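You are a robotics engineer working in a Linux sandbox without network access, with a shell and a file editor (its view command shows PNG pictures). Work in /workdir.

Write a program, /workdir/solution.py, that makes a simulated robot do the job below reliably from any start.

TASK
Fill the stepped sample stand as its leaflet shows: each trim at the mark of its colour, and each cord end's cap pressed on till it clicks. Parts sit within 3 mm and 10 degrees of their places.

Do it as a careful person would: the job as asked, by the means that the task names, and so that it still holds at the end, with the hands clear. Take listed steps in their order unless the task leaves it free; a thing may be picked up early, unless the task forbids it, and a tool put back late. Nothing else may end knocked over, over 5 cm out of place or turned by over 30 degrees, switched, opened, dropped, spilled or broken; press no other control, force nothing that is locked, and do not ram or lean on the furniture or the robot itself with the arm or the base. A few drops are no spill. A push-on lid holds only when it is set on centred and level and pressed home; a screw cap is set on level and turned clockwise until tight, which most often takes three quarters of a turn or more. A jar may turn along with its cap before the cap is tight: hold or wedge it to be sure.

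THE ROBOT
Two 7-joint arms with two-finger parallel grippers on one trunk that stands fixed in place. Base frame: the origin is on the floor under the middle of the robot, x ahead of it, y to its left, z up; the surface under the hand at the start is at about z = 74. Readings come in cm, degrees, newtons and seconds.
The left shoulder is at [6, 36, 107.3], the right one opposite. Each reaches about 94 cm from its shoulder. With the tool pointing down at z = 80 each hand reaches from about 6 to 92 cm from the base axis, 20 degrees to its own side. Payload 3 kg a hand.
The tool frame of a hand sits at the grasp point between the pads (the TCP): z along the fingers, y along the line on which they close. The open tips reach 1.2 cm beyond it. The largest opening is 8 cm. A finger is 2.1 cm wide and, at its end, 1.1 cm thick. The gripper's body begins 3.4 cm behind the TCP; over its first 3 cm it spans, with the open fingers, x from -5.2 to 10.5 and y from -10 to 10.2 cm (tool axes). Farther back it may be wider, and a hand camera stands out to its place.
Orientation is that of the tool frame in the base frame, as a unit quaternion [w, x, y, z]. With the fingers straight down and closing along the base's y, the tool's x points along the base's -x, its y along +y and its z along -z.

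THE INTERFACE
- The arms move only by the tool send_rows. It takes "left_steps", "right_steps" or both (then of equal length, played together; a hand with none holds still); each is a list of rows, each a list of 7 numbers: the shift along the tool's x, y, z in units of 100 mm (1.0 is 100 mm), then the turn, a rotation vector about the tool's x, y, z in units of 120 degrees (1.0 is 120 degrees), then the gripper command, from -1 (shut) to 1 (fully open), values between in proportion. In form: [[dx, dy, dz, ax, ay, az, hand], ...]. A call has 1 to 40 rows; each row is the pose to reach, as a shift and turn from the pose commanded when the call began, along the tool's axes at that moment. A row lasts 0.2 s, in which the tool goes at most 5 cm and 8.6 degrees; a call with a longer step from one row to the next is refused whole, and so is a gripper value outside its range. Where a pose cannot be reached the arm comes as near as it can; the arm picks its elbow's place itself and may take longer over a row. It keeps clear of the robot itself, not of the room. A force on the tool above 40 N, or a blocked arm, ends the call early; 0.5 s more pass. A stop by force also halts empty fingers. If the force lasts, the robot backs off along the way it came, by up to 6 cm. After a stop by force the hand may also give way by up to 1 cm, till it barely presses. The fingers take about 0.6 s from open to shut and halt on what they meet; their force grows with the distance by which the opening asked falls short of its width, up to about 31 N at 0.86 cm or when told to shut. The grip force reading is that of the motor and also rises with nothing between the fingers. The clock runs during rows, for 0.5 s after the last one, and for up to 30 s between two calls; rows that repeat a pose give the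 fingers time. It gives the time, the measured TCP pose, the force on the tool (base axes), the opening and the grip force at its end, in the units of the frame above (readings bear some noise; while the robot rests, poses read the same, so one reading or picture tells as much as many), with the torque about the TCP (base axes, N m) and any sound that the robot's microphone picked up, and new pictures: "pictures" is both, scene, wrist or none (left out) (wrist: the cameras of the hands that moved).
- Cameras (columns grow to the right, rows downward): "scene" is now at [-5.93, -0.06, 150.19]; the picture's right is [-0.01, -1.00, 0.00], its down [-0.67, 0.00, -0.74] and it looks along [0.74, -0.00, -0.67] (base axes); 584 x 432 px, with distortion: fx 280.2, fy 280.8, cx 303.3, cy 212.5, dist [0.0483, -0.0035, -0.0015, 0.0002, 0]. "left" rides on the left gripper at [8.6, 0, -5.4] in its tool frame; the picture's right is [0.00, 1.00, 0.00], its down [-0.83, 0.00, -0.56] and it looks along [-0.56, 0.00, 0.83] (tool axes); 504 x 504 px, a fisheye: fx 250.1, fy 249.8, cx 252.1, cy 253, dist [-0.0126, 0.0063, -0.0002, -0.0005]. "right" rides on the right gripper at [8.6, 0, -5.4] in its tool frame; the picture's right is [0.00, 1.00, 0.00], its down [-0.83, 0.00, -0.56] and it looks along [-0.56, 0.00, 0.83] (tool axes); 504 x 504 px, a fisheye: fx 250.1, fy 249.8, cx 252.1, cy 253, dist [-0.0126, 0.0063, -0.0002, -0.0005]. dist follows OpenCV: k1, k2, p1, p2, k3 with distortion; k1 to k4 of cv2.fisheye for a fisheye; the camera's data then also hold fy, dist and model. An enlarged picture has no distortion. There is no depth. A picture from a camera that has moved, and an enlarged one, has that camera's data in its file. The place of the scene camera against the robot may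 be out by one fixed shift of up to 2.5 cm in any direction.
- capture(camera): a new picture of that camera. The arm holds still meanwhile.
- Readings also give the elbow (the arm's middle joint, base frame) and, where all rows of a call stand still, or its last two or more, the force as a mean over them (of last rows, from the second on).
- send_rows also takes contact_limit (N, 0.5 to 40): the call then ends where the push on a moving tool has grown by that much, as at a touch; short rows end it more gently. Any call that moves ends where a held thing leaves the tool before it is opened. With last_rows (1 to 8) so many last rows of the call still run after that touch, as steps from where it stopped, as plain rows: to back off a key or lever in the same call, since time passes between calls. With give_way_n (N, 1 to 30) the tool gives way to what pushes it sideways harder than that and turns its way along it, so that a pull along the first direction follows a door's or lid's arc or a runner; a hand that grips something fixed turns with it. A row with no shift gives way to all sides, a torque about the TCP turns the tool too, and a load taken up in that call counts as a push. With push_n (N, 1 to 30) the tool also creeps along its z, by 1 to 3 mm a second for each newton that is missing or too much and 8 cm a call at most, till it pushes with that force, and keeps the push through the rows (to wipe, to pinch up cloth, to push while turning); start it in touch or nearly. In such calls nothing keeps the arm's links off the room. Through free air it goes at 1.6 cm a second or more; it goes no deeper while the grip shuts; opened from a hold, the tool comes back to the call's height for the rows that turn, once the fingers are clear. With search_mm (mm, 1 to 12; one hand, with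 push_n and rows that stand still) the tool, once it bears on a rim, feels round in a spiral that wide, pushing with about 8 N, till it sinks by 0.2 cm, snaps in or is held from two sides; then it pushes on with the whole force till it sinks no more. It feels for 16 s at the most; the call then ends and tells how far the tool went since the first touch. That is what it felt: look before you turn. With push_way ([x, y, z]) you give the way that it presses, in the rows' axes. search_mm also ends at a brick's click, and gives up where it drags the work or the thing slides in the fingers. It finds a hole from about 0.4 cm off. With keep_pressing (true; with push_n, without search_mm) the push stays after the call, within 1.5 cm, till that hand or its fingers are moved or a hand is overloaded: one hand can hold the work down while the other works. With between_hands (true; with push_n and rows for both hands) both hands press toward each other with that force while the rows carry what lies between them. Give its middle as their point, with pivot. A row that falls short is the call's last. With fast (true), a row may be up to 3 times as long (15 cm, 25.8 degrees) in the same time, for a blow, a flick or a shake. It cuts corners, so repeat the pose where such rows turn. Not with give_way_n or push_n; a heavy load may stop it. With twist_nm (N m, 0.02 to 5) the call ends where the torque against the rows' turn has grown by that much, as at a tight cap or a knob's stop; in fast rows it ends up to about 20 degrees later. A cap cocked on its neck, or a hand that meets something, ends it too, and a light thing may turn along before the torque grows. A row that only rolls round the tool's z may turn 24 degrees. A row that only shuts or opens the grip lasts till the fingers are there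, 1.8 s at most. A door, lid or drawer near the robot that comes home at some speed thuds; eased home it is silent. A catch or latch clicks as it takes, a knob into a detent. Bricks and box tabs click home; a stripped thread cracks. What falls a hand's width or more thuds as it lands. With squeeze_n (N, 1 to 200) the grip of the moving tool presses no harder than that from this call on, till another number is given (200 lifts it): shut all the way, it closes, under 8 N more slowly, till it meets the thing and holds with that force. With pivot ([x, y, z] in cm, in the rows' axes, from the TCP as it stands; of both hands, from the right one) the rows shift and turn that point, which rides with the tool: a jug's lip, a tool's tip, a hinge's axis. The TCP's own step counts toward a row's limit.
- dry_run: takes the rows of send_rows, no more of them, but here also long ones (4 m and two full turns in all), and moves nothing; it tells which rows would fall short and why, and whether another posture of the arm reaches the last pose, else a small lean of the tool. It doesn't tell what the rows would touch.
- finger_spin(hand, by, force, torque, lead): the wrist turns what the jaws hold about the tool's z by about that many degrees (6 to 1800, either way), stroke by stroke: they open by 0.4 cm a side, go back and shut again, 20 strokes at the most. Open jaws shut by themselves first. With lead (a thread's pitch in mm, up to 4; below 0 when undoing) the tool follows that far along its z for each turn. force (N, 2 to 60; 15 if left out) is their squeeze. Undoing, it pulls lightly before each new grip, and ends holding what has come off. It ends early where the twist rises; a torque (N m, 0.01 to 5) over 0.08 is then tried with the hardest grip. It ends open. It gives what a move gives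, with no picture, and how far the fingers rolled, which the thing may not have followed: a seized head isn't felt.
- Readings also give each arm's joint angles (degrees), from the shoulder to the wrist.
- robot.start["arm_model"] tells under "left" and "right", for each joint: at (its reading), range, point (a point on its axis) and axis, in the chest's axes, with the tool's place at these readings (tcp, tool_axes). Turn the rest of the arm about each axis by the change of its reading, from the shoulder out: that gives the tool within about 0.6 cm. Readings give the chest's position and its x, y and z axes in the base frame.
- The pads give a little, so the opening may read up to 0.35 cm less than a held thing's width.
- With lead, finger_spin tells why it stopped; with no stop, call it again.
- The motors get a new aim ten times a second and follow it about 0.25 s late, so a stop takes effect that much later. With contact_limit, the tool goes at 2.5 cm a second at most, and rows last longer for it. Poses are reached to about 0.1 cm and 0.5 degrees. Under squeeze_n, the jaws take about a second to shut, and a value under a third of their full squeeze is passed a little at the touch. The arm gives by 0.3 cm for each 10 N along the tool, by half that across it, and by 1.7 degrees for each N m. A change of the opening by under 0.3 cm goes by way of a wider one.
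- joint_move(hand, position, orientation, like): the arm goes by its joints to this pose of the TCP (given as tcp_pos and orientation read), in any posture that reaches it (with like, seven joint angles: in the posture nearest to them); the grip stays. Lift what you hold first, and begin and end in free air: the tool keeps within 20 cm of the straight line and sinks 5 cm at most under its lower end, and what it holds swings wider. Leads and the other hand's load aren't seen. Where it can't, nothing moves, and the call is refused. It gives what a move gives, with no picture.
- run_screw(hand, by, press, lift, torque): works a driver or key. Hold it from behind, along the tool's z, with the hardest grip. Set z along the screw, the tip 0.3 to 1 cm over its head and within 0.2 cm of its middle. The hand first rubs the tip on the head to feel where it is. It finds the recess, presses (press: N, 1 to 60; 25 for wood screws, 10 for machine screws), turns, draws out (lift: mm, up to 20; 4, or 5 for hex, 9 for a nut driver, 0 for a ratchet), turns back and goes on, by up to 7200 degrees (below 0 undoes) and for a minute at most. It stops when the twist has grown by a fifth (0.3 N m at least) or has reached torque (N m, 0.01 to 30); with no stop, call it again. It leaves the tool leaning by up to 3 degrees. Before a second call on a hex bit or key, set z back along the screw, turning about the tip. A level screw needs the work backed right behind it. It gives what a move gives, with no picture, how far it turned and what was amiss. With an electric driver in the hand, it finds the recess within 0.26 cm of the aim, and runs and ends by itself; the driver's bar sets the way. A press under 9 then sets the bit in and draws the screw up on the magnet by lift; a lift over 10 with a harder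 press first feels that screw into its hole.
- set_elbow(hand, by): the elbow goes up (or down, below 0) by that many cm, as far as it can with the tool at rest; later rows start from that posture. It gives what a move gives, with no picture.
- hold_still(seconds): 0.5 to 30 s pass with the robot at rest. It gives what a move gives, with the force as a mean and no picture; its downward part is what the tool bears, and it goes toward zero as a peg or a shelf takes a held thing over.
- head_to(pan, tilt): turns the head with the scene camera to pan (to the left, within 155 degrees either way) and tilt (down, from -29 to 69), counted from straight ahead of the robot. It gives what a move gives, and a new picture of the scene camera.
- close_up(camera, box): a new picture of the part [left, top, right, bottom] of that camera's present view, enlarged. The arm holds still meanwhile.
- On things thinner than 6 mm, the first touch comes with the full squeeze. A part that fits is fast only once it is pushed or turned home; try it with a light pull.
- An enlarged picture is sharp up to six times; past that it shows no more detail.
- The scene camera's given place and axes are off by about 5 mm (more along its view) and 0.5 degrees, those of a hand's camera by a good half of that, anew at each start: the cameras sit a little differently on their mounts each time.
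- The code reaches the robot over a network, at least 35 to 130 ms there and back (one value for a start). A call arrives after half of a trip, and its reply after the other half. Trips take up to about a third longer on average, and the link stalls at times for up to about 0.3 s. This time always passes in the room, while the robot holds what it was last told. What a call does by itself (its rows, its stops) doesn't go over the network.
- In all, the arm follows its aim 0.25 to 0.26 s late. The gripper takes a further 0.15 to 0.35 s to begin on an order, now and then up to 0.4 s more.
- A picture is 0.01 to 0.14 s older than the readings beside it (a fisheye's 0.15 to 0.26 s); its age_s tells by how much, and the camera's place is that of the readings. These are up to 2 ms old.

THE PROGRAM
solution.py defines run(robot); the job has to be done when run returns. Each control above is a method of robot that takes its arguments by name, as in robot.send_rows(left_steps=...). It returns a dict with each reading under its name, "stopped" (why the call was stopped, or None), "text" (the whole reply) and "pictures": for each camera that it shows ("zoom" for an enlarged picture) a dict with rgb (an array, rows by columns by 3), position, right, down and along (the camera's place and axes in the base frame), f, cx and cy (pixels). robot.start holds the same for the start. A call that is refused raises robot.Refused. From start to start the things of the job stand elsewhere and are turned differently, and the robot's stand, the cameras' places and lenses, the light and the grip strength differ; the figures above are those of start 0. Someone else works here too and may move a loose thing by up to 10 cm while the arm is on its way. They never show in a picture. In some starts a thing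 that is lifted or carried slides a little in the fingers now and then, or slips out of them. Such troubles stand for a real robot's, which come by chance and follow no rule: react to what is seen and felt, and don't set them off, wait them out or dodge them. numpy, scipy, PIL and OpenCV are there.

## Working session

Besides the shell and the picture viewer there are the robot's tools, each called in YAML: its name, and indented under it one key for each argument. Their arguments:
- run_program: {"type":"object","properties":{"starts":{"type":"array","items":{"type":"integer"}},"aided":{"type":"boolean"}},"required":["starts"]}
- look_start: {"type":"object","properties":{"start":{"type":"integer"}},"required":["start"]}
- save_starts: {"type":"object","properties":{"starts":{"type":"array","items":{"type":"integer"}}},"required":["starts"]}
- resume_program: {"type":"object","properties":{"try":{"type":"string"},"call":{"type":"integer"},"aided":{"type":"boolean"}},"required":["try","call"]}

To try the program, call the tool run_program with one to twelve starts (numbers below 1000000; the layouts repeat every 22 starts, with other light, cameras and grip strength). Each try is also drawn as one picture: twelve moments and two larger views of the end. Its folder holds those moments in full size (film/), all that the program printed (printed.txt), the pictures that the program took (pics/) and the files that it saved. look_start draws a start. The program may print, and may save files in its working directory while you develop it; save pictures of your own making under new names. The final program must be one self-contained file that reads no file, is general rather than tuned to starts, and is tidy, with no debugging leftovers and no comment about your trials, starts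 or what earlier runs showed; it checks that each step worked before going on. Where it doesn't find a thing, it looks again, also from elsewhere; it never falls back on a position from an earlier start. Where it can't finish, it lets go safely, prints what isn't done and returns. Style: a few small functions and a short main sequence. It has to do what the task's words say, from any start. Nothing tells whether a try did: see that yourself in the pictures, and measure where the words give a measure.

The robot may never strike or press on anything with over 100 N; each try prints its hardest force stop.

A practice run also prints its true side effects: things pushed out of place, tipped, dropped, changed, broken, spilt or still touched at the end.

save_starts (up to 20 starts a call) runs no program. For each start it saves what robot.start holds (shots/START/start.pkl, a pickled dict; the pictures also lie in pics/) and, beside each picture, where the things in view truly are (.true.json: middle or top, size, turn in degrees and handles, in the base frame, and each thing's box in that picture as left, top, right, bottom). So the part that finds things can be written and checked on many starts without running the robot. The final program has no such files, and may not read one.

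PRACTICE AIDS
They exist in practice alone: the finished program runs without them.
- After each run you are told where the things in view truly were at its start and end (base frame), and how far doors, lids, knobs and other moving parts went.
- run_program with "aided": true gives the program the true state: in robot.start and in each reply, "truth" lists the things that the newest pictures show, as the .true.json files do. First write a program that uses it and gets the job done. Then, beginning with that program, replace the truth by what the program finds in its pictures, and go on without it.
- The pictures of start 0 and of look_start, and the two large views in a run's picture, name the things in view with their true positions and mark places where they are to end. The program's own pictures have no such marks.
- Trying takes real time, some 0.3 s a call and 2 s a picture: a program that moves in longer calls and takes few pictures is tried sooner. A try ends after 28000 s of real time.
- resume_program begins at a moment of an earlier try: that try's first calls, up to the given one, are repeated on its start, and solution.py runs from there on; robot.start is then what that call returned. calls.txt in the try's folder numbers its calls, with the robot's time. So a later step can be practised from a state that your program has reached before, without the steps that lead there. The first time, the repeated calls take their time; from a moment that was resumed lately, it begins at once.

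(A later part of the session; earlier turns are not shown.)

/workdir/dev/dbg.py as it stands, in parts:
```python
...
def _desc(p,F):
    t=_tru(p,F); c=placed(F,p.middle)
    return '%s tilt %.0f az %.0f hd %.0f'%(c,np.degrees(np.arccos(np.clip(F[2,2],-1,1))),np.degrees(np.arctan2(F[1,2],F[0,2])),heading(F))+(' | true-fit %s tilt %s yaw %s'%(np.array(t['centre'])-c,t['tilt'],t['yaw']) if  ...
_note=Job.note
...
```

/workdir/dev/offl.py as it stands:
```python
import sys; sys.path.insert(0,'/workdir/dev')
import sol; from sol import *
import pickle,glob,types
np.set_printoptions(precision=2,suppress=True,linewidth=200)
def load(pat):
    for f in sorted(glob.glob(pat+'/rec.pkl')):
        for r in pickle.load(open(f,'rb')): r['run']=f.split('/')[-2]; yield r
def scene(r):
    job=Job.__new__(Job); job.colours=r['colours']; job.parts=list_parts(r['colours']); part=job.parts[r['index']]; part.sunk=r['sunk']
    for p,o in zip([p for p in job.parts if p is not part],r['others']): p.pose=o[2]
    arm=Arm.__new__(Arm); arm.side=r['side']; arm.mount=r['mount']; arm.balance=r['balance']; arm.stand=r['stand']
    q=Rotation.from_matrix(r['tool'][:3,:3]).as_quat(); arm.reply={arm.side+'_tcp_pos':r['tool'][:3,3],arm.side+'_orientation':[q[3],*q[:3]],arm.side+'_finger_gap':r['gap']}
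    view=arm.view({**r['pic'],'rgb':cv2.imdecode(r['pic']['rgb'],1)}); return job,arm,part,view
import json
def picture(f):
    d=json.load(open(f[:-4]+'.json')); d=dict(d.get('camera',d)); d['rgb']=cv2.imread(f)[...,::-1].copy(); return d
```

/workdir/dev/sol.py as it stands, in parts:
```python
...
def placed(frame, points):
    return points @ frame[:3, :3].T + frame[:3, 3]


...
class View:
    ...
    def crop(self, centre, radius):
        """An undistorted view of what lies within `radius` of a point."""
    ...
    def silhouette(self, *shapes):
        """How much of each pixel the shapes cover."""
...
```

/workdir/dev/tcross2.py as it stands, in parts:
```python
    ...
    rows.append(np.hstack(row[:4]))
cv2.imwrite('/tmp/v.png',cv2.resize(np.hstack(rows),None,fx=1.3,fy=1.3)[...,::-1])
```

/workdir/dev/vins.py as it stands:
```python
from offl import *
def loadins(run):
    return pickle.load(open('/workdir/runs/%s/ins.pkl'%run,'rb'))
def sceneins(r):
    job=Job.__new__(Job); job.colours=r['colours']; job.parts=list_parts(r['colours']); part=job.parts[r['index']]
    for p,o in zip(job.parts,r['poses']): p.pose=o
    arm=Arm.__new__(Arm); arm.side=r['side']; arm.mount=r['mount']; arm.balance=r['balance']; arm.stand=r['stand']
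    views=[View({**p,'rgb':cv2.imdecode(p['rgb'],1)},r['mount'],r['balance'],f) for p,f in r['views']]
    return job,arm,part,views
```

run_program:
  starts: [0,1,2,3,4,5,6,7,8,9]
  aided: true

```text
start 0: the program ran to its end; ended at 1059 s after 712 calls; force stops 1, the hardest at 40 N; side effects: none; picture: runs/024_start0/film.png
truly, at the start (base frame, cm): d-ring middle [67.8, 25.7, 76.2], turned -69.0 degrees; d-ring middle [74.7, 36.5, 76.3], turned -69.0 degrees; d-ring middle [82.3, 31.3, 76.4], turned -69.0 degrees; d-ring middle [65.0, 32.8, 76.6], turned -69.0 degrees; strap slider middle [77.5, 29.4, 76.3], turned -69.0 degrees; strap slider middle [69.9, 34.6, 76.3], turned -69.0 degrees; strap slider middle [79.6, 38.4, 76.3], turned -69.0 degrees; cord end bell middle [80.9, -34.7, 76.2], turned -106.0 degrees; cord end bell middle [83.7, -24.7, 76.2], turned -106.0 degrees; cord end bell middle [82.3, -29.7, 76.2], turned -106.0 degrees; cord bead middle [67.4, -11.2, 75.1], turned -85.0 degrees; cord bead middle [67.9, -3.3, 75.1], turned -69.0 degrees; cord bead middle [64.3, 1.5, 75.1], turned -128.0 degrees; cord end cap middle [76.2, -27.9, 75.8], turned -106.0 degrees; cord end cap middle [74.7, -32.9, 75.8], turned -106.0 degrees; cord end cap middle [77.6, -22.9, 75.8], turned -106.0 degrees
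truly, at the end (base frame, cm): d-ring middle [88.7, 12.8, 80.1], turned -90.0 degrees; d-ring middle [88.7, 6.5, 80.2], turned -90.0 degrees; d-ring middle [88.7, -0.6, 80.3], turned -90.0 degrees; d-ring middle [88.7, -8.2, 80.5], turned -90.0 degrees; strap slider middle [83.2, 10.8, 78.6], turned -90.0 degrees; strap slider middle [83.2, 2.4, 78.6], turned -90.0 degrees; strap slider middle [83.2, -6.6, 78.6], turned -90.0 degrees; cord end bell middle [77.3, 14.0, 76.9], turned -92.0 degrees; cord end bell middle [77.3, 9.2, 76.9], turned -69.0 degrees; cord end bell middle [77.3, 4.4, 76.9], turned -106.0 degrees; cord bead middle [77.3, -0.8, 76.7], turned -69.0 degrees; cord bead middle [77.2, -5.6, 76.7], turned -69.0 degrees; cord bead middle [77.2, -10.4, 76.7], turned -128.0 degrees; cord end cap middle [77.3, 14.0, 78.6], turned -106.0 degrees; cord end cap middle [77.3, 9.2, 78.6], turned -107.0 degrees; cord end cap middle [77.3, 4.4, 78.6], turned -106.0 degrees
blue D-ring: it slipped out
yellow slider: it slipped out
blue cap: it slipped out

start 1: the program ran to its end; ended at 1446 s after 1034 calls; force stops 0; side effects: none; picture: runs/024_start1/film.png
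truly, at the start (base frame, cm): d-ring middle [67.9, 31.9, 76.2], turned -103.0 degrees; d-ring middle [79.8, 36.9, 76.3], turned -103.0 degrees; d-ring middle [83.1, 28.3, 76.4], turned -103.0 degrees; d-ring middle [69.7, 39.3, 76.6], turned -103.0 degrees; strap slider middle [78.1, 29.5, 76.3], turned -103.0 degrees; strap slider middle [74.8, 38.1, 76.3], turned -103.0 degrees; strap slider middle [84.9, 35.7, 76.3], turned -103.0 degrees; cord end bell middle [77.6, -31.5, 76.2], turned -83.0 degrees; cord end bell middle [76.3, -21.2, 76.2], turned -83.0 degrees; cord end bell middle [76.9, -26.4, 76.2], turned -83.0 degrees; cord bead middle [62.3, 5.5, 75.1], turned -104.0 degrees; cord bead middle [65.0, 12.2, 75.1], turned -71.0 degrees; cord bead middle [66.9, -4.5, 75.1], turned -93.0 degrees; cord end cap middle [70.6, -27.2, 75.8], turned -83.0 degrees; cord end cap middle [71.2, -32.3, 75.8], turned -83.0 degrees; cord end cap middle [69.9, -22.0, 75.8], turned -83.0 degrees
truly, at the end (base frame, cm): d-ring middle [88.6, 6.1, 80.2], turned -90.0 degrees; d-ring middle [85.3, 20.6, 74.2], turned -101.0 degrees; d-ring middle [88.5, -8.5, 80.5], turned -91.0 degrees; strap slider middle [83.1, 10.6, 78.6], turned -90.0 degrees; strap slider middle [83.1, 2.1, 78.6], turned 90.0 degrees; strap slider middle [83.0, -6.9, 78.6], turned -91.0 degrees; cord end bell middle [77.2, 13.8, 76.9], turned 100.0 degrees; cord end bell middle [77.2, 9.0, 76.9], turned -83.0 degrees; cord end bell middle [77.2, 4.2, 76.9], turned -54.0 degrees; cord bead middle [77.1, -1.0, 76.7], turned -89.0 degrees; cord bead middle [77.1, -5.8, 76.7], turned -56.0 degrees; cord bead middle [77.1, -10.6, 76.7], turned -79.0 degrees; cord end cap middle [77.2, 13.8, 78.6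], turned -77.0 degrees; cord end cap middle [77.2, 9.0, 78.6], turned -84.0 degrees; cord end cap middle [77.2, 4.2, 78.6], turned -85.0 degrees; trim board middle [76.4, 33.7, 74.8], turned -103.0 degrees
blue D-ring: it slipped out
blue D-ring: the fingers did not get round it
blue D-ring: the fingers did not get round it
blue D-ring: the fingers did not get round it
blue D-ring: the fingers did not get round it
blue D-ring: no hand can get at it
blue D-ring: no hand can get at it
blue D-ring: no hand can get at it
purple slider: it slipped out
red bell: it slipped out
blue D-ring: no hand can get at it
blue D-ring: no hand can get at it
blue D-ring: no hand can get at it
blue D-ring: no hand can get at it
Not in place: blue D-ring

start 2: the program ran to its end; ended at 1359 s after 963 calls; force stops 0; side effects: none; picture: runs/024_start2/film.png
truly, at the start (base frame, cm): d-ring middle [60.3, 24.5, 76.2], turned -87.0 degrees; d-ring middle [70.3, 32.6, 76.3], turned -87.0 degrees; d-ring middle [75.8, 25.3, 76.4], turned -87.0 degrees; d-ring middle [59.9, 32.1, 76.6], turned -87.0 degrees; strap slider middle [70.6, 25.0, 76.3], turned -87.0 degrees; strap slider middle [65.1, 32.4, 76.3], turned -87.0 degrees; strap slider middle [75.5, 32.9, 76.3], turned -87.0 degrees; cord end bell middle [71.2, -30.5, 76.2], turned -108.0 degrees; cord end bell middle [74.4, -20.6, 76.2], turned -108.0 degrees; cord end bell middle [72.8, -25.6, 76.2], turned -108.0 degrees; cord bead middle [62.2, -4.5, 75.1], turned -110.0 degrees; cord bead middle [65.4, 14.0, 75.1], turned -68.0 degrees; cord bead middle [65.0, 7.1, 75.1], turned -126.0 degrees; cord end cap middle [66.7, -23.6, 75.8], turned -108.0 degrees; cord end cap middle [65.1, -28.6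, 75.8], turned -108.0 degrees; cord end cap middle [68.3, -18.7, 75.8], turned -108.0 degrees
truly, at the end (base frame, cm): d-ring middle [88.7, 12.8, 80.1], turned -90.0 degrees; d-ring middle [88.8, 6.4, 80.2], turned -90.0 degrees; d-ring middle [77.5, 18.2, 76.0], turned 92.0 degrees; d-ring middle [88.8, -8.2, 80.5], turned -90.0 degrees; strap slider middle [83.3, 10.8, 78.6], turned -90.0 degrees; strap slider middle [83.3, 2.3, 78.6], turned -90.0 degrees; strap slider middle [83.3, -6.6, 78.6], turned -90.0 degrees; cord end bell middle [77.3, 13.9, 76.9], turned -98.0 degrees; cord end bell middle [77.3, 9.2, 76.9], turned -77.0 degrees; cord end bell middle [77.4, 4.4, 76.9], turned -107.0 degrees; cord bead middle [77.3, -0.9, 76.7], turned -93.0 degrees; cord bead middle [77.3, -5.6, 76.7], turned -52.0 degrees; cord bead middle [77.4, -10.4, 76.7], turned -126.0 degrees; cord end cap middle [77.3, 13.9, 78.6], turned -115.0 degrees; cord end cap middle [77.3, 9.2, 78.6], turned 140.0 degrees; cord end cap middle [77.4, 4.4, 78.6], turned -110.0 degrees
blue D-ring: it slipped out
blue D-ring: no hand can get at it
blue D-ring: no hand can get at it
blue D-ring: no hand can get at it
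blue D-ring: no hand can get at it
blue D-ring: no hand can get at it
blue D-ring: no hand can get at it
blue D-ring: no hand can get at it
purple slider: it slipped out
blue cap: it slipped out
orange bead: stopped in row 8 (left hand): the held thing left the tool; the commanded pose is now the measured one
blue D-ring: no hand can get at it
blue D-ring: no hand can get at it
blue D-ring: no hand can get at it
blue D-ring: no hand can get at it
Not in place: blue D-ring

start 3: the program ran to its end; ended at 2260 s after 1530 calls; force stops 0; side effects: none; picture: runs/024_start3/film.png
truly, at the start (base frame, cm): d-ring middle [69.3, 34.7, 76.2], turned -120.0 degrees; d-ring middle [82.1, 36.0, 76.3], turned -120.0 degrees; d-ring middle [82.7, 26.9, 76.4], turned -120.0 degrees; d-ring middle [73.1, 41.3, 76.6], turned -120.0 degrees; strap slider middle [78.2, 29.5, 76.3], turned -120.0 degrees; strap slider middle [77.6, 38.7, 76.3], turned -120.0 degrees; strap slider middle [86.6, 33.4, 76.3], turned -120.0 degrees; cord end bell middle [82.2, -36.1, 76.2], turned -113.0 degrees; cord end bell middle [86.3, -26.5, 76.2], turned -113.0 degrees; cord end bell middle [84.3, -31.3, 76.2], turned -113.0 degrees; cord bead middle [65.4, -5.3, 75.1], turned -78.0 degrees; cord bead middle [67.3, 15.7, 75.1], turned -115.0 degrees; cord bead middle [66.1, -0.7, 75.1], turned -65.0 degrees; cord end cap middle [78.4, -28.8, 75.8], turned -113.0 degrees; cord end cap middle [76.3, -33.6, 75.8], turned -113.0 degrees; cord end cap middle [80.4, -24.0, 75.8], turned -113.0 degrees
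truly, at the end (base frame, cm): d-ring middle [83.8, 19.2, 75.3], turned -97.0 degrees; d-ring middle [89.0, 7.2, 80.2], turned -90.0 degrees; d-ring middle [89.0, 0.2, 80.3], turned -90.0 degrees; d-ring middle [89.0, -7.4, 80.5], turned -90.0 degrees; strap slider middle [83.5, 11.5, 78.6], turned -90.0 degrees; strap slider middle [80.4, 30.1, 77.0], turned 138.0 degrees; strap slider middle [83.5, -5.9, 78.6], turned -90.0 degrees; cord end bell middle [77.6, 14.7, 76.9], turned -100.0 degrees; cord end bell middle [77.6, 10.0, 76.9], turned -74.0 degrees; cord end bell middle [77.6, 5.1, 76.9], turned -114.0 degrees; cord bead middle [77.6, -0.1, 76.7], turned -86.0 degrees; cord bead middle [77.7, -4.8, 76.7], turned -173.0 degrees; cord bead middle [77.6, -9.7, 76.7], turned -65.0 degrees; cord end cap middle [77.6, 14.7, 78.6], turned -93.0 degrees; cord end cap middle [77.6, 10.0, 78.6], turned -116.0 degrees; cord end cap middle [77.6, 5.1, 78.6], turned -115.0 degrees
black D-ring: it slipped out
black D-ring: it is not to be seen
purple slider: it slipped out
purple slider: no hand can get at it
purple slider: the fingers did not get round it
purple slider: the fingers did not get round it
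purple slider: it is no longer where it was
purple slider: the fingers did not get round it
purple slider: the fingers did not get round it
purple slider: it is no longer where it was
orange bead: it slipped out
black D-ring: it is not to be seen
purple slider: it is no longer where it was
purple slider: the fingers did not get round it
purple slider: no hand can get at it
purple slider: it is no longer where it was
Not in place: black D-ring, purple slider

start 4: the program ran to its end; ended at 1840 s after 1189 calls; force stops 0; side effects: none; picture: runs/024_start4/film.png
truly, at the start (base frame, cm): d-ring middle [64.7, 32.8, 76.2], turned -120.0 degrees; d-ring middle [77.5, 34.2, 76.3], turned -120.0 degrees; d-ring middle [78.2, 25.0, 76.4], turned -120.0 degrees; d-ring middle [68.5, 39.4, 76.6], turned -120.0 degrees; strap slider middle [73.7, 27.6, 76.3], turned -120.0 degrees; strap slider middle [73.0, 36.8, 76.3], turned -120.0 degrees; strap slider middle [82.0, 31.6, 76.3], turned -120.0 degrees; cord end bell middle [77.0, -27.8, 76.2], turned -89.0 degrees; cord end bell middle [76.8, -17.4, 76.2], turned -89.0 degrees; cord end bell middle [76.9, -22.6, 76.2], turned -89.0 degrees; cord bead middle [70.5, -10.3, 75.1], turned -116.0 degrees; cord bead middle [69.7, 12.5, 75.1], turned -98.0 degrees; cord bead middle [69.2, -4.5, 75.1], turned -65.0 degrees; cord end cap middle [70.5, -22.7, 75.8], turned -89.0 degrees; cord end cap middle [70.6, -27.9, 75.8], turned -89.0 degrees; cord end cap middle [70.4, -17.5, 75.8], turned -89.0 degrees
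truly, at the end (base frame, cm): d-ring middle [88.7, 12.8, 80.1], turned -90.0 degrees; d-ring middle [88.7, 6.3, 80.2], turned -90.0 degrees; d-ring middle [77.8, 21.1, 75.2], turned 148.0 degrees; d-ring middle [88.6, -8.2, 80.5], turned -90.0 degrees; strap slider middle [83.2, 10.8, 78.6], turned -90.0 degrees; strap slider middle [78.0, 1.6, 76.2], turned -88.0 degrees; strap slider middle [83.1, -6.6, 78.6], turned -90.0 degrees; cord end bell middle [77.3, 14.0, 76.9], turned -60.0 degrees; cord end bell middle [77.3, 9.2, 76.9], turned -89.0 degrees; cord end bell middle [77.3, 4.5, 77.0], turned -45.0 degrees; cord bead middle [77.3, -0.9, 77.2], turned 130.0 degrees; cord bead middle [77.2, -5.6, 76.7], turned -110.0 degrees; cord bead middle [77.2, -10.5, 76.7], turned -66.0 degrees; cord end cap middle [77.3, 14.0, 78.6], turned -75.0 degrees; cord end cap middle [77.3, 9.2, 78.6], turned -89.0 degrees; cord end cap middle [77.2, 4.6, 78.6], turned -83.0 degrees
blue D-ring: it slipped out
blue D-ring: the fingers did not get round it
blue D-ring: the fingers did not get round it
blue D-ring: the fingers did not get round it
blue D-ring: the fingers did not get round it
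blue D-ring: no hand can get at it
blue D-ring: no hand can get at it
blue D-ring: no hand can get at it
purple slider: it slipped out
purple slider: the fingers did not get round it
purple slider: the fingers did not get round it
purple slider: the fingers did not get round it
purple slider: the fingers did not get round it
purple slider: the fingers did not get round it
green bead: it slipped out
green bead: it does not go in
abort

start 5: the program ran to its end; ended at 1145 s after 806 calls; force stops 0; side effects: none; picture: runs/024_start5/film.png
truly, at the start (base frame, cm): d-ring middle [69.6, 28.2, 76.2], turned -107.0 degrees; d-ring middle [81.7, 32.5, 76.3], turned -107.0 degrees; d-ring middle [84.5, 23.8, 76.4], turned -107.0 degrees; d-ring middle [71.7, 35.5, 76.6], turned -107.0 degrees; strap slider middle [79.6, 25.3, 76.3], turned -107.0 degrees; strap slider middle [76.7, 34.0, 76.3], turned -107.0 degrees; strap slider middle [86.7, 31.1, 76.3], turned -107.0 degrees; cord end bell middle [71.6, -27.8, 76.2], turned -77.0 degrees; cord end bell middle [69.3, -17.7, 76.2], turned -77.0 degrees; cord end bell middle [70.4, -22.7, 76.2], turned -77.0 degrees; cord bead middle [70.6, -6.4, 75.1], turned -76.0 degrees; cord bead middle [70.3, 15.0, 75.1], turned -64.0 degrees; cord bead middle [69.5, 3.4, 75.1], turned -53.0 degrees; cord end cap middle [64.2, -24.2, 75.8], turned -77.0 degrees; cord end cap middle [65.4, -29.2, 75.8], turned -77.0 degrees; cord end cap middle [63.0, -19.1, 75.8], turned -77.0 degrees
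truly, at the end (base frame, cm): d-ring middle [88.7, 12.7, 80.1], turned -90.0 degrees; d-ring middle [88.7, 6.3, 80.2], turned -90.0 degrees; d-ring middle [88.7, -0.6, 80.3], turned -90.0 degrees; d-ring middle [88.6, -8.2, 80.5], turned -90.0 degrees; strap slider middle [83.2, 10.8, 78.6], turned -90.0 degrees; strap slider middle [83.2, 2.4, 78.6], turned -90.0 degrees; strap slider middle [83.1, -6.6, 78.6], turned -90.0 degrees; cord end bell middle [77.3, 14.0, 76.9], turned -45.0 degrees; cord end bell middle [77.3, 9.2, 76.9], turned -64.0 degrees; cord end bell middle [77.3, 4.4, 76.9], turned -56.0 degrees; cord bead middle [77.3, -0.7, 76.7], turned -17.0 degrees; cord bead middle [77.2, -5.6, 76.7], turned -60.0 degrees; cord bead middle [77.2, -10.3, 76.7], turned -112.0 degrees; cord end cap middle [77.3, 14.0, 78.6], turned -69.0 degrees; cord end cap middle [77.3, 9.2, 78.6], turned -79.0 degrees; cord end cap middle [77.3, 4.4, 78.6], turned -80.0 degrees
blue D-ring: it slipped out
orange slider: it slipped out
red bell: it slipped out
purple bead: it slipped out
orange bead: it is no longer where it was

start 6: the program ran to its end; ended at 2404 s after 1800 calls; force stops 0; side effects: none; picture: runs/024_start6/film.png
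truly, at the start (base frame, cm): d-ring middle [68.6, 23.6, 76.2], turned -55.0 degrees; d-ring middle [72.9, 35.8, 76.3], turned -55.0 degrees; d-ring middle [81.5, 32.5, 76.4], turned -55.0 degrees; d-ring middle [64.3, 29.8, 76.6], turned -55.0 degrees; strap slider middle [77.2, 29.5, 76.3], turned -55.0 degrees; strap slider middle [68.6, 32.8, 76.3], turned -55.0 degrees; strap slider middle [77.1, 38.7, 76.3], turned -55.0 degrees; cord end bell middle [82.8, -31.0, 76.2], turned -121.0 degrees; cord end bell middle [88.2, -22.1, 76.2], turned -121.0 degrees; cord end bell middle [85.5, -26.6, 76.2], turned -121.0 degrees; cord bead middle [61.5, 1.4, 75.1], turned -125.0 degrees; cord bead middle [68.1, 15.1, 75.1], turned -61.0 degrees; cord bead middle [69.4, -7.5, 75.1], turned -109.0 degrees; cord end cap middle [80.0, -23.3, 75.8], turned -121.0 degrees; cord end cap middle [77.3, -27.8, 75.8], turned -121.0 degrees; cord end cap middle [82.7, -18.8, 75.8], turned -121.0 degrees
truly, at the end (base frame, cm): d-ring middle [88.7, 12.7, 80.1], turned -90.0 degrees; d-ring middle [88.7, -0.7, 80.3], turned 90.0 degrees; d-ring middle [87.3, -8.1, 79.5], turned -92.0 degrees; strap slider middle [83.2, 10.8, 78.6], turned -90.0 degrees; strap slider middle [83.2, 2.3, 78.6], turned 91.0 degrees; strap slider middle [83.2, -6.6, 78.6], turned 90.0 degrees; cord end bell middle [77.3, 13.9, 76.9], turned -114.0 degrees; cord end bell middle [77.2, 9.1, 76.9], turned -91.0 degrees; cord end bell middle [77.2, 4.3, 76.9], turned -121.0 degrees; cord bead middle [77.3, -0.8, 76.7], turned -110.0 degrees; cord bead middle [77.3, -5.6, 76.7], turned -46.0 degrees; cord bead middle [77.3, -10.5, 76.7], turned -94.0 degrees; cord end cap middle [77.3, 13.9, 78.6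], turned -120.0 degrees; cord end cap middle [77.2, 9.1, 78.6], turned -120.0 degrees; cord end cap middle [77.2, 4.3, 78.6], turned -121.0 degrees; trim board middle [80.0, 25.0, 74.8], turned -88.0 degrees
green D-ring: it slipped out
green D-ring: it is not to be seen
red D-ring: it slipped out
blue D-ring: stopped in row 8 (left hand): the held thing left the tool; the commanded pose is now the measured one
blue D-ring: stopped in row 8 (left hand): the held thing left the tool; the commanded pose is now the measured one
blue D-ring: the fingers did not get round it
blue D-ring: the fingers did not get round it
blue D-ring: the fingers did not get round it
blue D-ring: it is no longer where it was
purple slider: the fingers did not get round it
purple slider: it slipped out
yellow cap: it slipped out
green D-ring: it is not to be seen
Not in place: green D-ring

start 7: the program ran to its end; ended at 1234 s after 874 calls; force stops 0; side effects: none; picture: runs/024_start7/film.png
truly, at the start (base frame, cm): d-ring middle [70.0, 23.6, 76.2], turned -73.0 degrees; d-ring middle [77.7, 33.9, 76.3], turned -73.0 degrees; d-ring middle [84.9, 28.1, 76.4], turned -73.0 degrees; d-ring middle [67.8, 30.9, 76.6], turned -73.0 degrees; strap slider middle [79.9, 26.6, 76.3], turned -73.0 degrees; strap slider middle [72.7, 32.4, 76.3], turned -73.0 degrees; strap slider middle [82.7, 35.4, 76.3], turned -73.0 degrees; cord end bell middle [85.0, -30.2, 76.2], turned -96.0 degrees; cord end bell middle [86.1, -19.8, 76.2], turned -96.0 degrees; cord end bell middle [85.5, -25.0, 76.2], turned -96.0 degrees; cord bead middle [67.7, -4.0, 75.1], turned -118.0 degrees; cord bead middle [68.6, 13.1, 75.1], turned -66.0 degrees; cord bead middle [70.5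, 1.5, 75.1], turned -114.0 degrees; cord end cap middle [79.2, -24.3, 75.8], turned -96.0 degrees; cord end cap middle [78.6, -29.5, 75.8], turned -96.0 degrees; cord end cap middle [79.7, -19.1, 75.8], turned -96.0 degrees
truly, at the end (base frame, cm): d-ring middle [88.5, 12.8, 80.1], turned -90.0 degrees; d-ring middle [79.0, 30.4, 76.6], turned -76.0 degrees; d-ring middle [88.5, -0.6, 80.3], turned -90.0 degrees; d-ring middle [88.5, -8.2, 80.5], turned -89.0 degrees; strap slider middle [80.0, 26.6, 76.3], turned -73.0 degrees; strap slider middle [83.0, 2.4, 78.6], turned -90.0 degrees; strap slider middle [83.0, -6.6, 78.6], turned -89.0 degrees; cord end bell middle [85.0, -30.2, 76.2], turned -96.0 degrees; cord end bell middle [86.1, -19.8, 76.2], turned -96.0 degrees; cord end bell middle [85.5, -25.0, 76.2], turned -96.0 degrees; cord bead middle [67.7, -4.0, 75.1], turned -118.0 degrees; cord bead middle [68.6, 13.1, 75.1], turned -66.0 degrees; cord bead middle [70.5, 1.5, 75.1], turned -114.0 degrees; cord end cap middle [79.2, -24.3, 75.8], turned -96.0 degrees; cord end cap middle [78.6, -29.5, 75.8], turned -96.0 degrees; cord end cap middle [79.7, -19.1, 75.8], turned -96.0 degrees
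red D-ring: it slipped out
red D-ring: the fingers did not get round it
red D-ring: the fingers did not get round it
red D-ring: the fingers did not get round it
red D-ring: the fingers did not get round it
red D-ring: the fingers did not get round it
red D-ring: no hand can get at it
red D-ring: no hand can get at it
orange slider: the fingers did not get round it
yellow slider: it slipped out
orange slider: the fingers did not get round it
orange slider: the fingers did not get round it
orange slider: the fingers did not get round it
orange slider: the fingers did not get round it
orange slider: the fingers did not get round it
orange slider: the fingers did not get round it
abort

start 8: the program ran to its end; ended at 1153 s after 790 calls; force stops 0; side effects: none; picture: runs/024_start8/film.png
truly, at the start (base frame, cm): d-ring middle [69.0, 25.3, 76.2], turned -80.0 degrees; d-ring middle [77.9, 34.6, 76.3], turned -80.0 degrees; d-ring middle [84.4, 28.1, 76.4], turned -80.0 degrees; d-ring middle [67.7, 32.8, 76.6], turned -80.0 degrees; strap slider middle [79.3, 27.2, 76.3], turned -80.0 degrees; strap slider middle [72.8, 33.7, 76.3], turned -80.0 degrees; strap slider middle [83.0, 35.6, 76.3], turned -80.0 degrees; cord end bell middle [85.7, -30.6, 76.2], turned -62.0 degrees; cord end bell middle [80.8, -21.5, 76.2], turned -62.0 degrees; cord end bell middle [83.3, -26.0, 76.2], turned -62.0 degrees; cord bead middle [63.0, -0.6, 75.1], turned -62.0 degrees; cord bead middle [71.3, 17.4, 75.1], turned -96.0 degrees; cord bead middle [69.7, -2.1, 75.1], turned -89.0 degrees; cord end cap middle [77.6, -29.0, 75.8], turned -62.0 degrees; cord end cap middle [80.0, -33.6, 75.8], turned -62.0 degrees; cord end cap middle [75.2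, -24.5, 75.8], turned -62.0 degrees
truly, at the end (base frame, cm): d-ring middle [88.7, 12.7, 80.1], turned -91.0 degrees; d-ring middle [88.7, 6.4, 80.2], turned -90.0 degrees; d-ring middle [88.7, -0.6, 80.3], turned 90.0 degrees; d-ring middle [88.7, -8.3, 80.5], turned -90.0 degrees; strap slider middle [83.2, 10.7, 78.6], turned 90.0 degrees; strap slider middle [83.2, 2.3, 78.6], turned -91.0 degrees; strap slider middle [83.2, -6.6, 78.6], turned -90.0 degrees; cord end bell middle [77.3, 13.9, 76.9], turned -32.0 degrees; cord end bell middle [77.3, 9.1, 76.9], turned -62.0 degrees; cord end bell middle [77.3, 4.4, 76.9], turned -48.0 degrees; cord bead middle [77.3, -0.9, 76.7], turned -47.0 degrees; cord bead middle [77.3, -5.6, 76.7], turned 101.0 degrees; cord bead middle [77.3, -10.5, 76.7], turned -92.0 degrees; cord end cap middle [77.3, 13.9, 78.6], turned -47.0 degrees; cord end cap middle [77.3, 9.1, 78.6], turned -62.0 degrees; cord end cap middle [77.3, 4.4, 78.6], turned -62.0 degrees
blue D-ring: it slipped out
orange slider: it slipped out
orange bead: it slipped out

start 9: the program ran to its end; ended at 2604 s after 1512 calls; force stops 0; side effects: none; picture: runs/024_start9/film.png
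truly, at the start (base frame, cm): d-ring middle [60.5, 28.2, 76.2], turned -99.0 degrees; d-ring middle [71.9, 34.1, 76.3], turned -99.0 degrees; d-ring middle [75.9, 25.8, 76.4], turned -99.0 degrees; d-ring middle [61.7, 35.7, 76.6], turned -99.0 degrees; strap slider middle [70.7, 26.6, 76.3], turned -99.0 degrees; strap slider middle [66.8, 34.9, 76.3], turned -99.0 degrees; strap slider middle [77.1, 33.3, 76.3], turned -99.0 degrees; cord end bell middle [83.9, -31.6, 76.2], turned -118.0 degrees; cord end bell middle [88.8, -22.4, 76.2], turned -118.0 degrees; cord end bell middle [86.4, -27.0, 76.2], turned -118.0 degrees; cord bead middle [66.2, -10.1, 75.1], turned -57.0 degrees; cord bead middle [65.5, 7.6, 75.1], turned -129.0 degrees; cord bead middle [65.0, 0.1, 75.1], turned -76.0 degrees; cord end cap middle [80.7, -24.0, 75.8], turned -118.0 degrees; cord end cap middle [78.3, -28.6, 75.8], turned -118.0 degrees; cord end cap middle [83.2, -19.4, 75.8], turned -118.0 degrees
truly, at the end (base frame, cm): d-ring middle [77.0, 19.0, 75.3], turned -94.0 degrees; d-ring middle [88.5, 6.4, 80.2], turned -90.0 degrees; d-ring middle [88.5, -0.7, 80.3], turned -90.0 degrees; d-ring middle [88.5, -8.3, 80.5], turned -90.0 degrees; strap slider middle [83.0, 10.8, 78.6], turned -90.0 degrees; strap slider middle [83.0, 2.3, 78.6], turned -90.0 degrees; strap slider middle [83.0, -6.7, 78.6], turned -90.0 degrees; cord end bell middle [77.1, 14.0, 76.9], turned -111.0 degrees; cord end bell middle [91.1, -19.3, 75.0], turned -70.0 degrees; cord end bell middle [77.1, 4.4, 76.9], turned -107.0 degrees; cord bead middle [77.1, -0.8, 76.7], turned -35.0 degrees; cord bead middle [77.1, -5.7, 76.7], turned -138.0 degrees; cord bead middle [77.1, -10.5, 76.7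], turned -76.0 degrees; cord end cap middle [77.1, 14.0, 78.6], turned -111.0 degrees; cord end cap middle [78.1, -28.6, 75.8], turned -119.0 degrees; cord end cap middle [77.1, 4.4, 78.6], turned -119.0 degrees
black D-ring: it slipped out
black D-ring: it is not to be seen
orange slider: it slipped out
blue bell: it slipped out
blue bell: the fingers did not get round it
blue bell: the fingers did not get round it
blue bell: no hand can get at it
blue bell: the fingers did not get round it
blue bell: the fingers did not get round it
blue bell: no hand can get at it
blue bell: no hand can get at it
black D-ring: it is not to be seen
blue bell: no hand can get at it
blue bell: the fingers did not get round it
blue bell: no hand can get at it
blue bell: no hand can get at it
Not in place: black D-ring, blue bell, blue cap
```

```bash
cd /workdir/dev && rm -f /tmp/v.png && cat > vfail.py <<'E'
from vins import *
T=[]
for a in sys.argv[2:]:
    st,idx=a.split(':'); best=None
    for r in loadins('%s_start%s'%(sys.argv[1],st)):
        if r['index']==int(idx) and r['truth'] is not None:
            d=norm(np.array(r['truth']['centre'])-r['spot'])
            if d<2.5 and (best is None or len(r['views'])>len(best['views'])): best=r
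    if best is None: print(a,'none'); continue
    r=best; job,arm,part,views=sceneins(r); F=r['r'][1]; ims=[]
    for v in (views[0],views[-1]):
        c=v.crop(r['spot'],4.2); im=np.uint8(np.clip(c.rgb,0,255)).copy()
        cv2.drawContours(im,cv2.findContours(np.uint8(c.silhouette(placed(F,part.shape))>.5),cv2.RETR_LIST,cv2.CHAIN_APPROX_NONE)[0],-1,(255,0,255)); ims.append(im)
    im=np.hstack(ims); cv2.putText(im,a,(2,12),0,.45,(0,255,255)); T.append(im)
    print(a,part,r['n'],len(views),'sc %.2f'%r['r'][0],placed(F,part.middle),'tilt %.0f'%np.degrees(np.arccos(F[2,2])),'x',F[:3,0],'true',r['truth']['centre'],r['truth']['tilt'])
T+=[T[0]*0]*(-len(T)%3)
cv2.imwrite('/tmp/v.png',np.vstack([np.hstack(T[i:i+3]) for i in range(0,len(T),3)])[...,::-1])
E
python3 vfail.py 024 1:2 2:2 3:0 3:5 4:2 4:5 6:3 7:1 9:0 9:8
```

```text
1:2 blue D-ring 179 3 sc 0.91 [83.2  21.   75.46] tilt 0 x [ 0.99 -0.16  0.  ] true [83.2, 21.0, 75.5] 0
2:2 blue D-ring 178 3 sc 0.88 [77.48 18.2  76.46] tilt 74 x [ 1.    0.05 -0.  ] true [77.4, 18.2, 76.4] 74
3:0 black D-ring 158 3 sc 0.60 [83.75 18.5  75.53] tilt 124 x [ 0.98 -0.21  0.07] true [83.7, 18.7, 75.3] 0
3:5 purple slider 510 3 sc 0.66 [80.7  27.76 77.12] tilt 33 x [-0.99 -0.1   0.  ] true [80.7, 27.8, 77.0] 90
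4:2 blue D-ring 178 3 sc 0.90 [77.68 21.1  75.13] tilt 65 x [ 0.1   0.43 -0.9 ] true [77.7, 21.1, 75.2] 65
4:5 purple slider 431 3 sc 0.87 [82.1  19.4  74.27] tilt 90 x [-0.01 -0.01 -1.  ] true [82.1, 19.4, 74.2] 90
6:3 green D-ring 103 3 sc 0.57 [88.74 -8.2  78.59] tilt 175 x [-1.    0.04 -0.09] true [87.3, -8.1, 79.5] 107
7:1 red D-ring 154 3 sc 0.81 [78.97 30.35 76.69] tilt 10 x [-0.96 -0.29 -0.01] true [79.0, 30.5, 76.6] 12
9:0 black D-ring 158 3 sc 0.54 [76.97 18.84 75.22] tilt 0 x [ 1.   -0.07  0.  ] true [77.0, 19.0, 75.3] 0
9:8 blue bell 689 3 sc 0.91 [ 91.08 -19.3   74.95] tilt 79 x [ 0.37 -0.33 -0.87] true [91.1, -19.3, 75.0] 79
```

View /tmp/v.png

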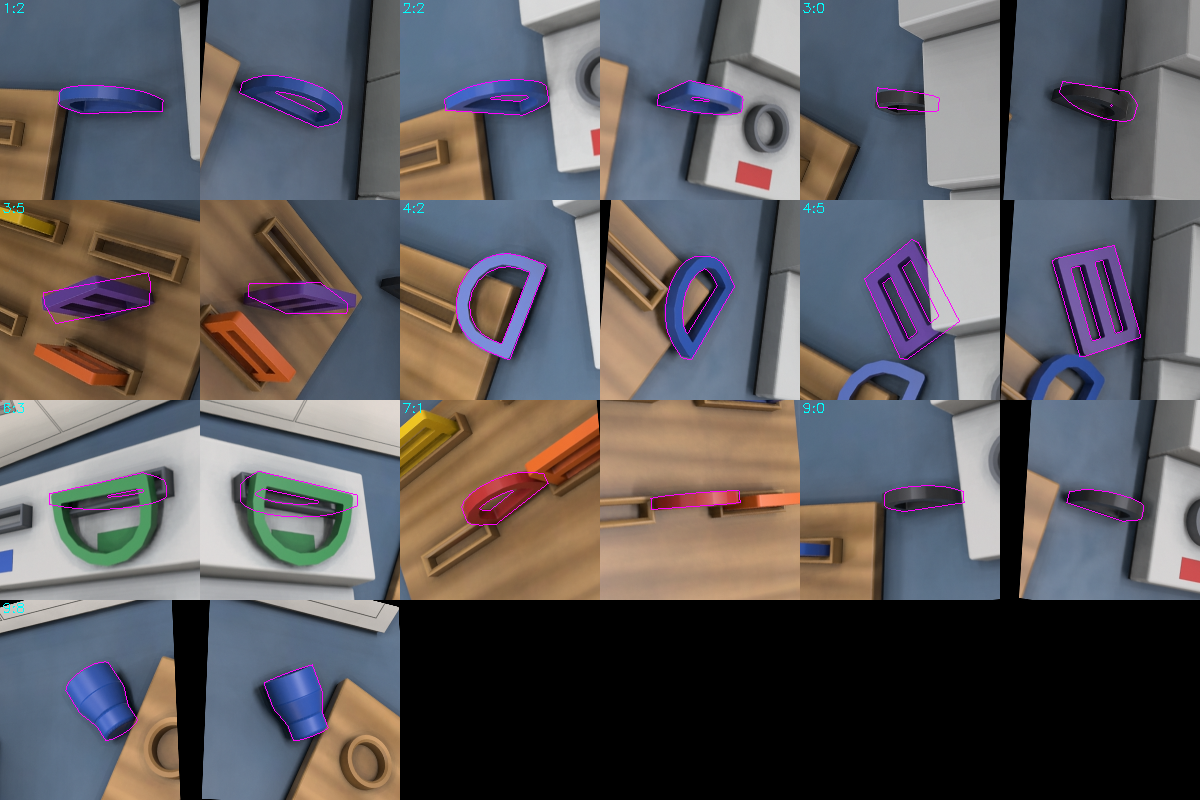

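```bash
cd /workdir && grep -H -B3 "stop .*held thing" runs/023_*/dbg.txt runs/024_*/dbg.txt | grep "held thing\| grip \|DROP" | sed 's/runs.//; s/.dbg.txt//; s/: the held thing.*one//; s/  */ /g; s/\[ /[/g; s/ \]/]/g' | cut -c1-140; grep -h "DROP\|shift TROUBLE it slip" runs/024_start[567]/dbg.txt | cut -c1-70
```

```text
023_start28-#133 grip 4.09 [81.72 32.69 77.47] F [0.6 -0.8 -0.2] [5 54 -4 86 -50 20 -96]
023_start28:#136 stop left row 12 (left hand) [] [83.48 2.61 85.17] F [0.7 0.5 -2.6] gap 0.0
023_start28-#223 grip 4.09 [66.74 2.18 75.56] F [0.5 -0.4 0.4] [45 50 -20 103 -39 2 74]
023_start28:#229 stop left row 6 (left hand) [] [82.59 2.08 94.89] F [0.8 -0.9 -2.5] gap 0.8
024_start2-#736 grip 2.18 [65.45 14.15 76.23] F [-0.3 -0.5 -0.2] [51 51 -28 123 4 -23 -145]
024_start2:#739 stop left row 8 (left hand) [] [71.49 0.74 83.22] F [-1. -1.8 -1.1] gap 0.0
024_start5:#479 stop right row 5 (right hand) [] [77.41 14.16 79.91] F [0. -0.4 -0.3] gap 0.0
024_start6:#83 stop right row 6 (right hand) [] [88.33 -8.14 82.79] F [1.4 0.3 0.3] gap 0.0
024_start6-#459 grip 4.11 [81.67 32.53 77.5] F [0.2 0.1 0.1] [-7 55 13 84 -61 29 -96]
024_start6:#462 stop left row 8 (left hand) [] [82.77 14.95 85.74] F [-0.9 -1.4 -1.8] gap 0.0
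024_start6-#502 grip 4.01 [81.81 32.61 78.08] F [-0.6 -0.6 1.2] [-2 53 5 86 -70 22 -80]
024_start6:#505 stop left row 8 (left hand) [] [84.64 17.19 85.78] F [-0.3 -2.2 -0.6] gap 0.01
#159 DROP blue D-ring 1.00 [83.37  2.47 81.82]
#161 shift TROUBLE it slipped out
#257 DROP orange slider 1.00 [83.74 10.79 82.  ]
#259 shift TROUBLE it slipped out
#481 shift TROUBLE it slipped out
#624 DROP purple bead 1.00 [ 74.76 -10.26  80.58]
#626 shift TROUBLE it slipped out
#85 shift TROUBLE it slipped out
#392 DROP red D-ring 1.00 [88.8   6.34 83.44]
#394 shift TROUBLE it slipped out
#969 DROP purple slider 1.00 [83.41  2.26 82.13]
#971 shift TROUBLE it slipped out
#1200 DROP yellow cap 0.52 [78.65 -6.65 84.16]
#1202 shift TROUBLE it slipped out
#134 DROP red D-ring 0.22 [80.27 27.78 85.27]
#136 shift TROUBLE it slipped out
#528 DROP yellow slider 1.00 [82.9  -6.73 81.99]
#530 shift TROUBLE it slipped out
```

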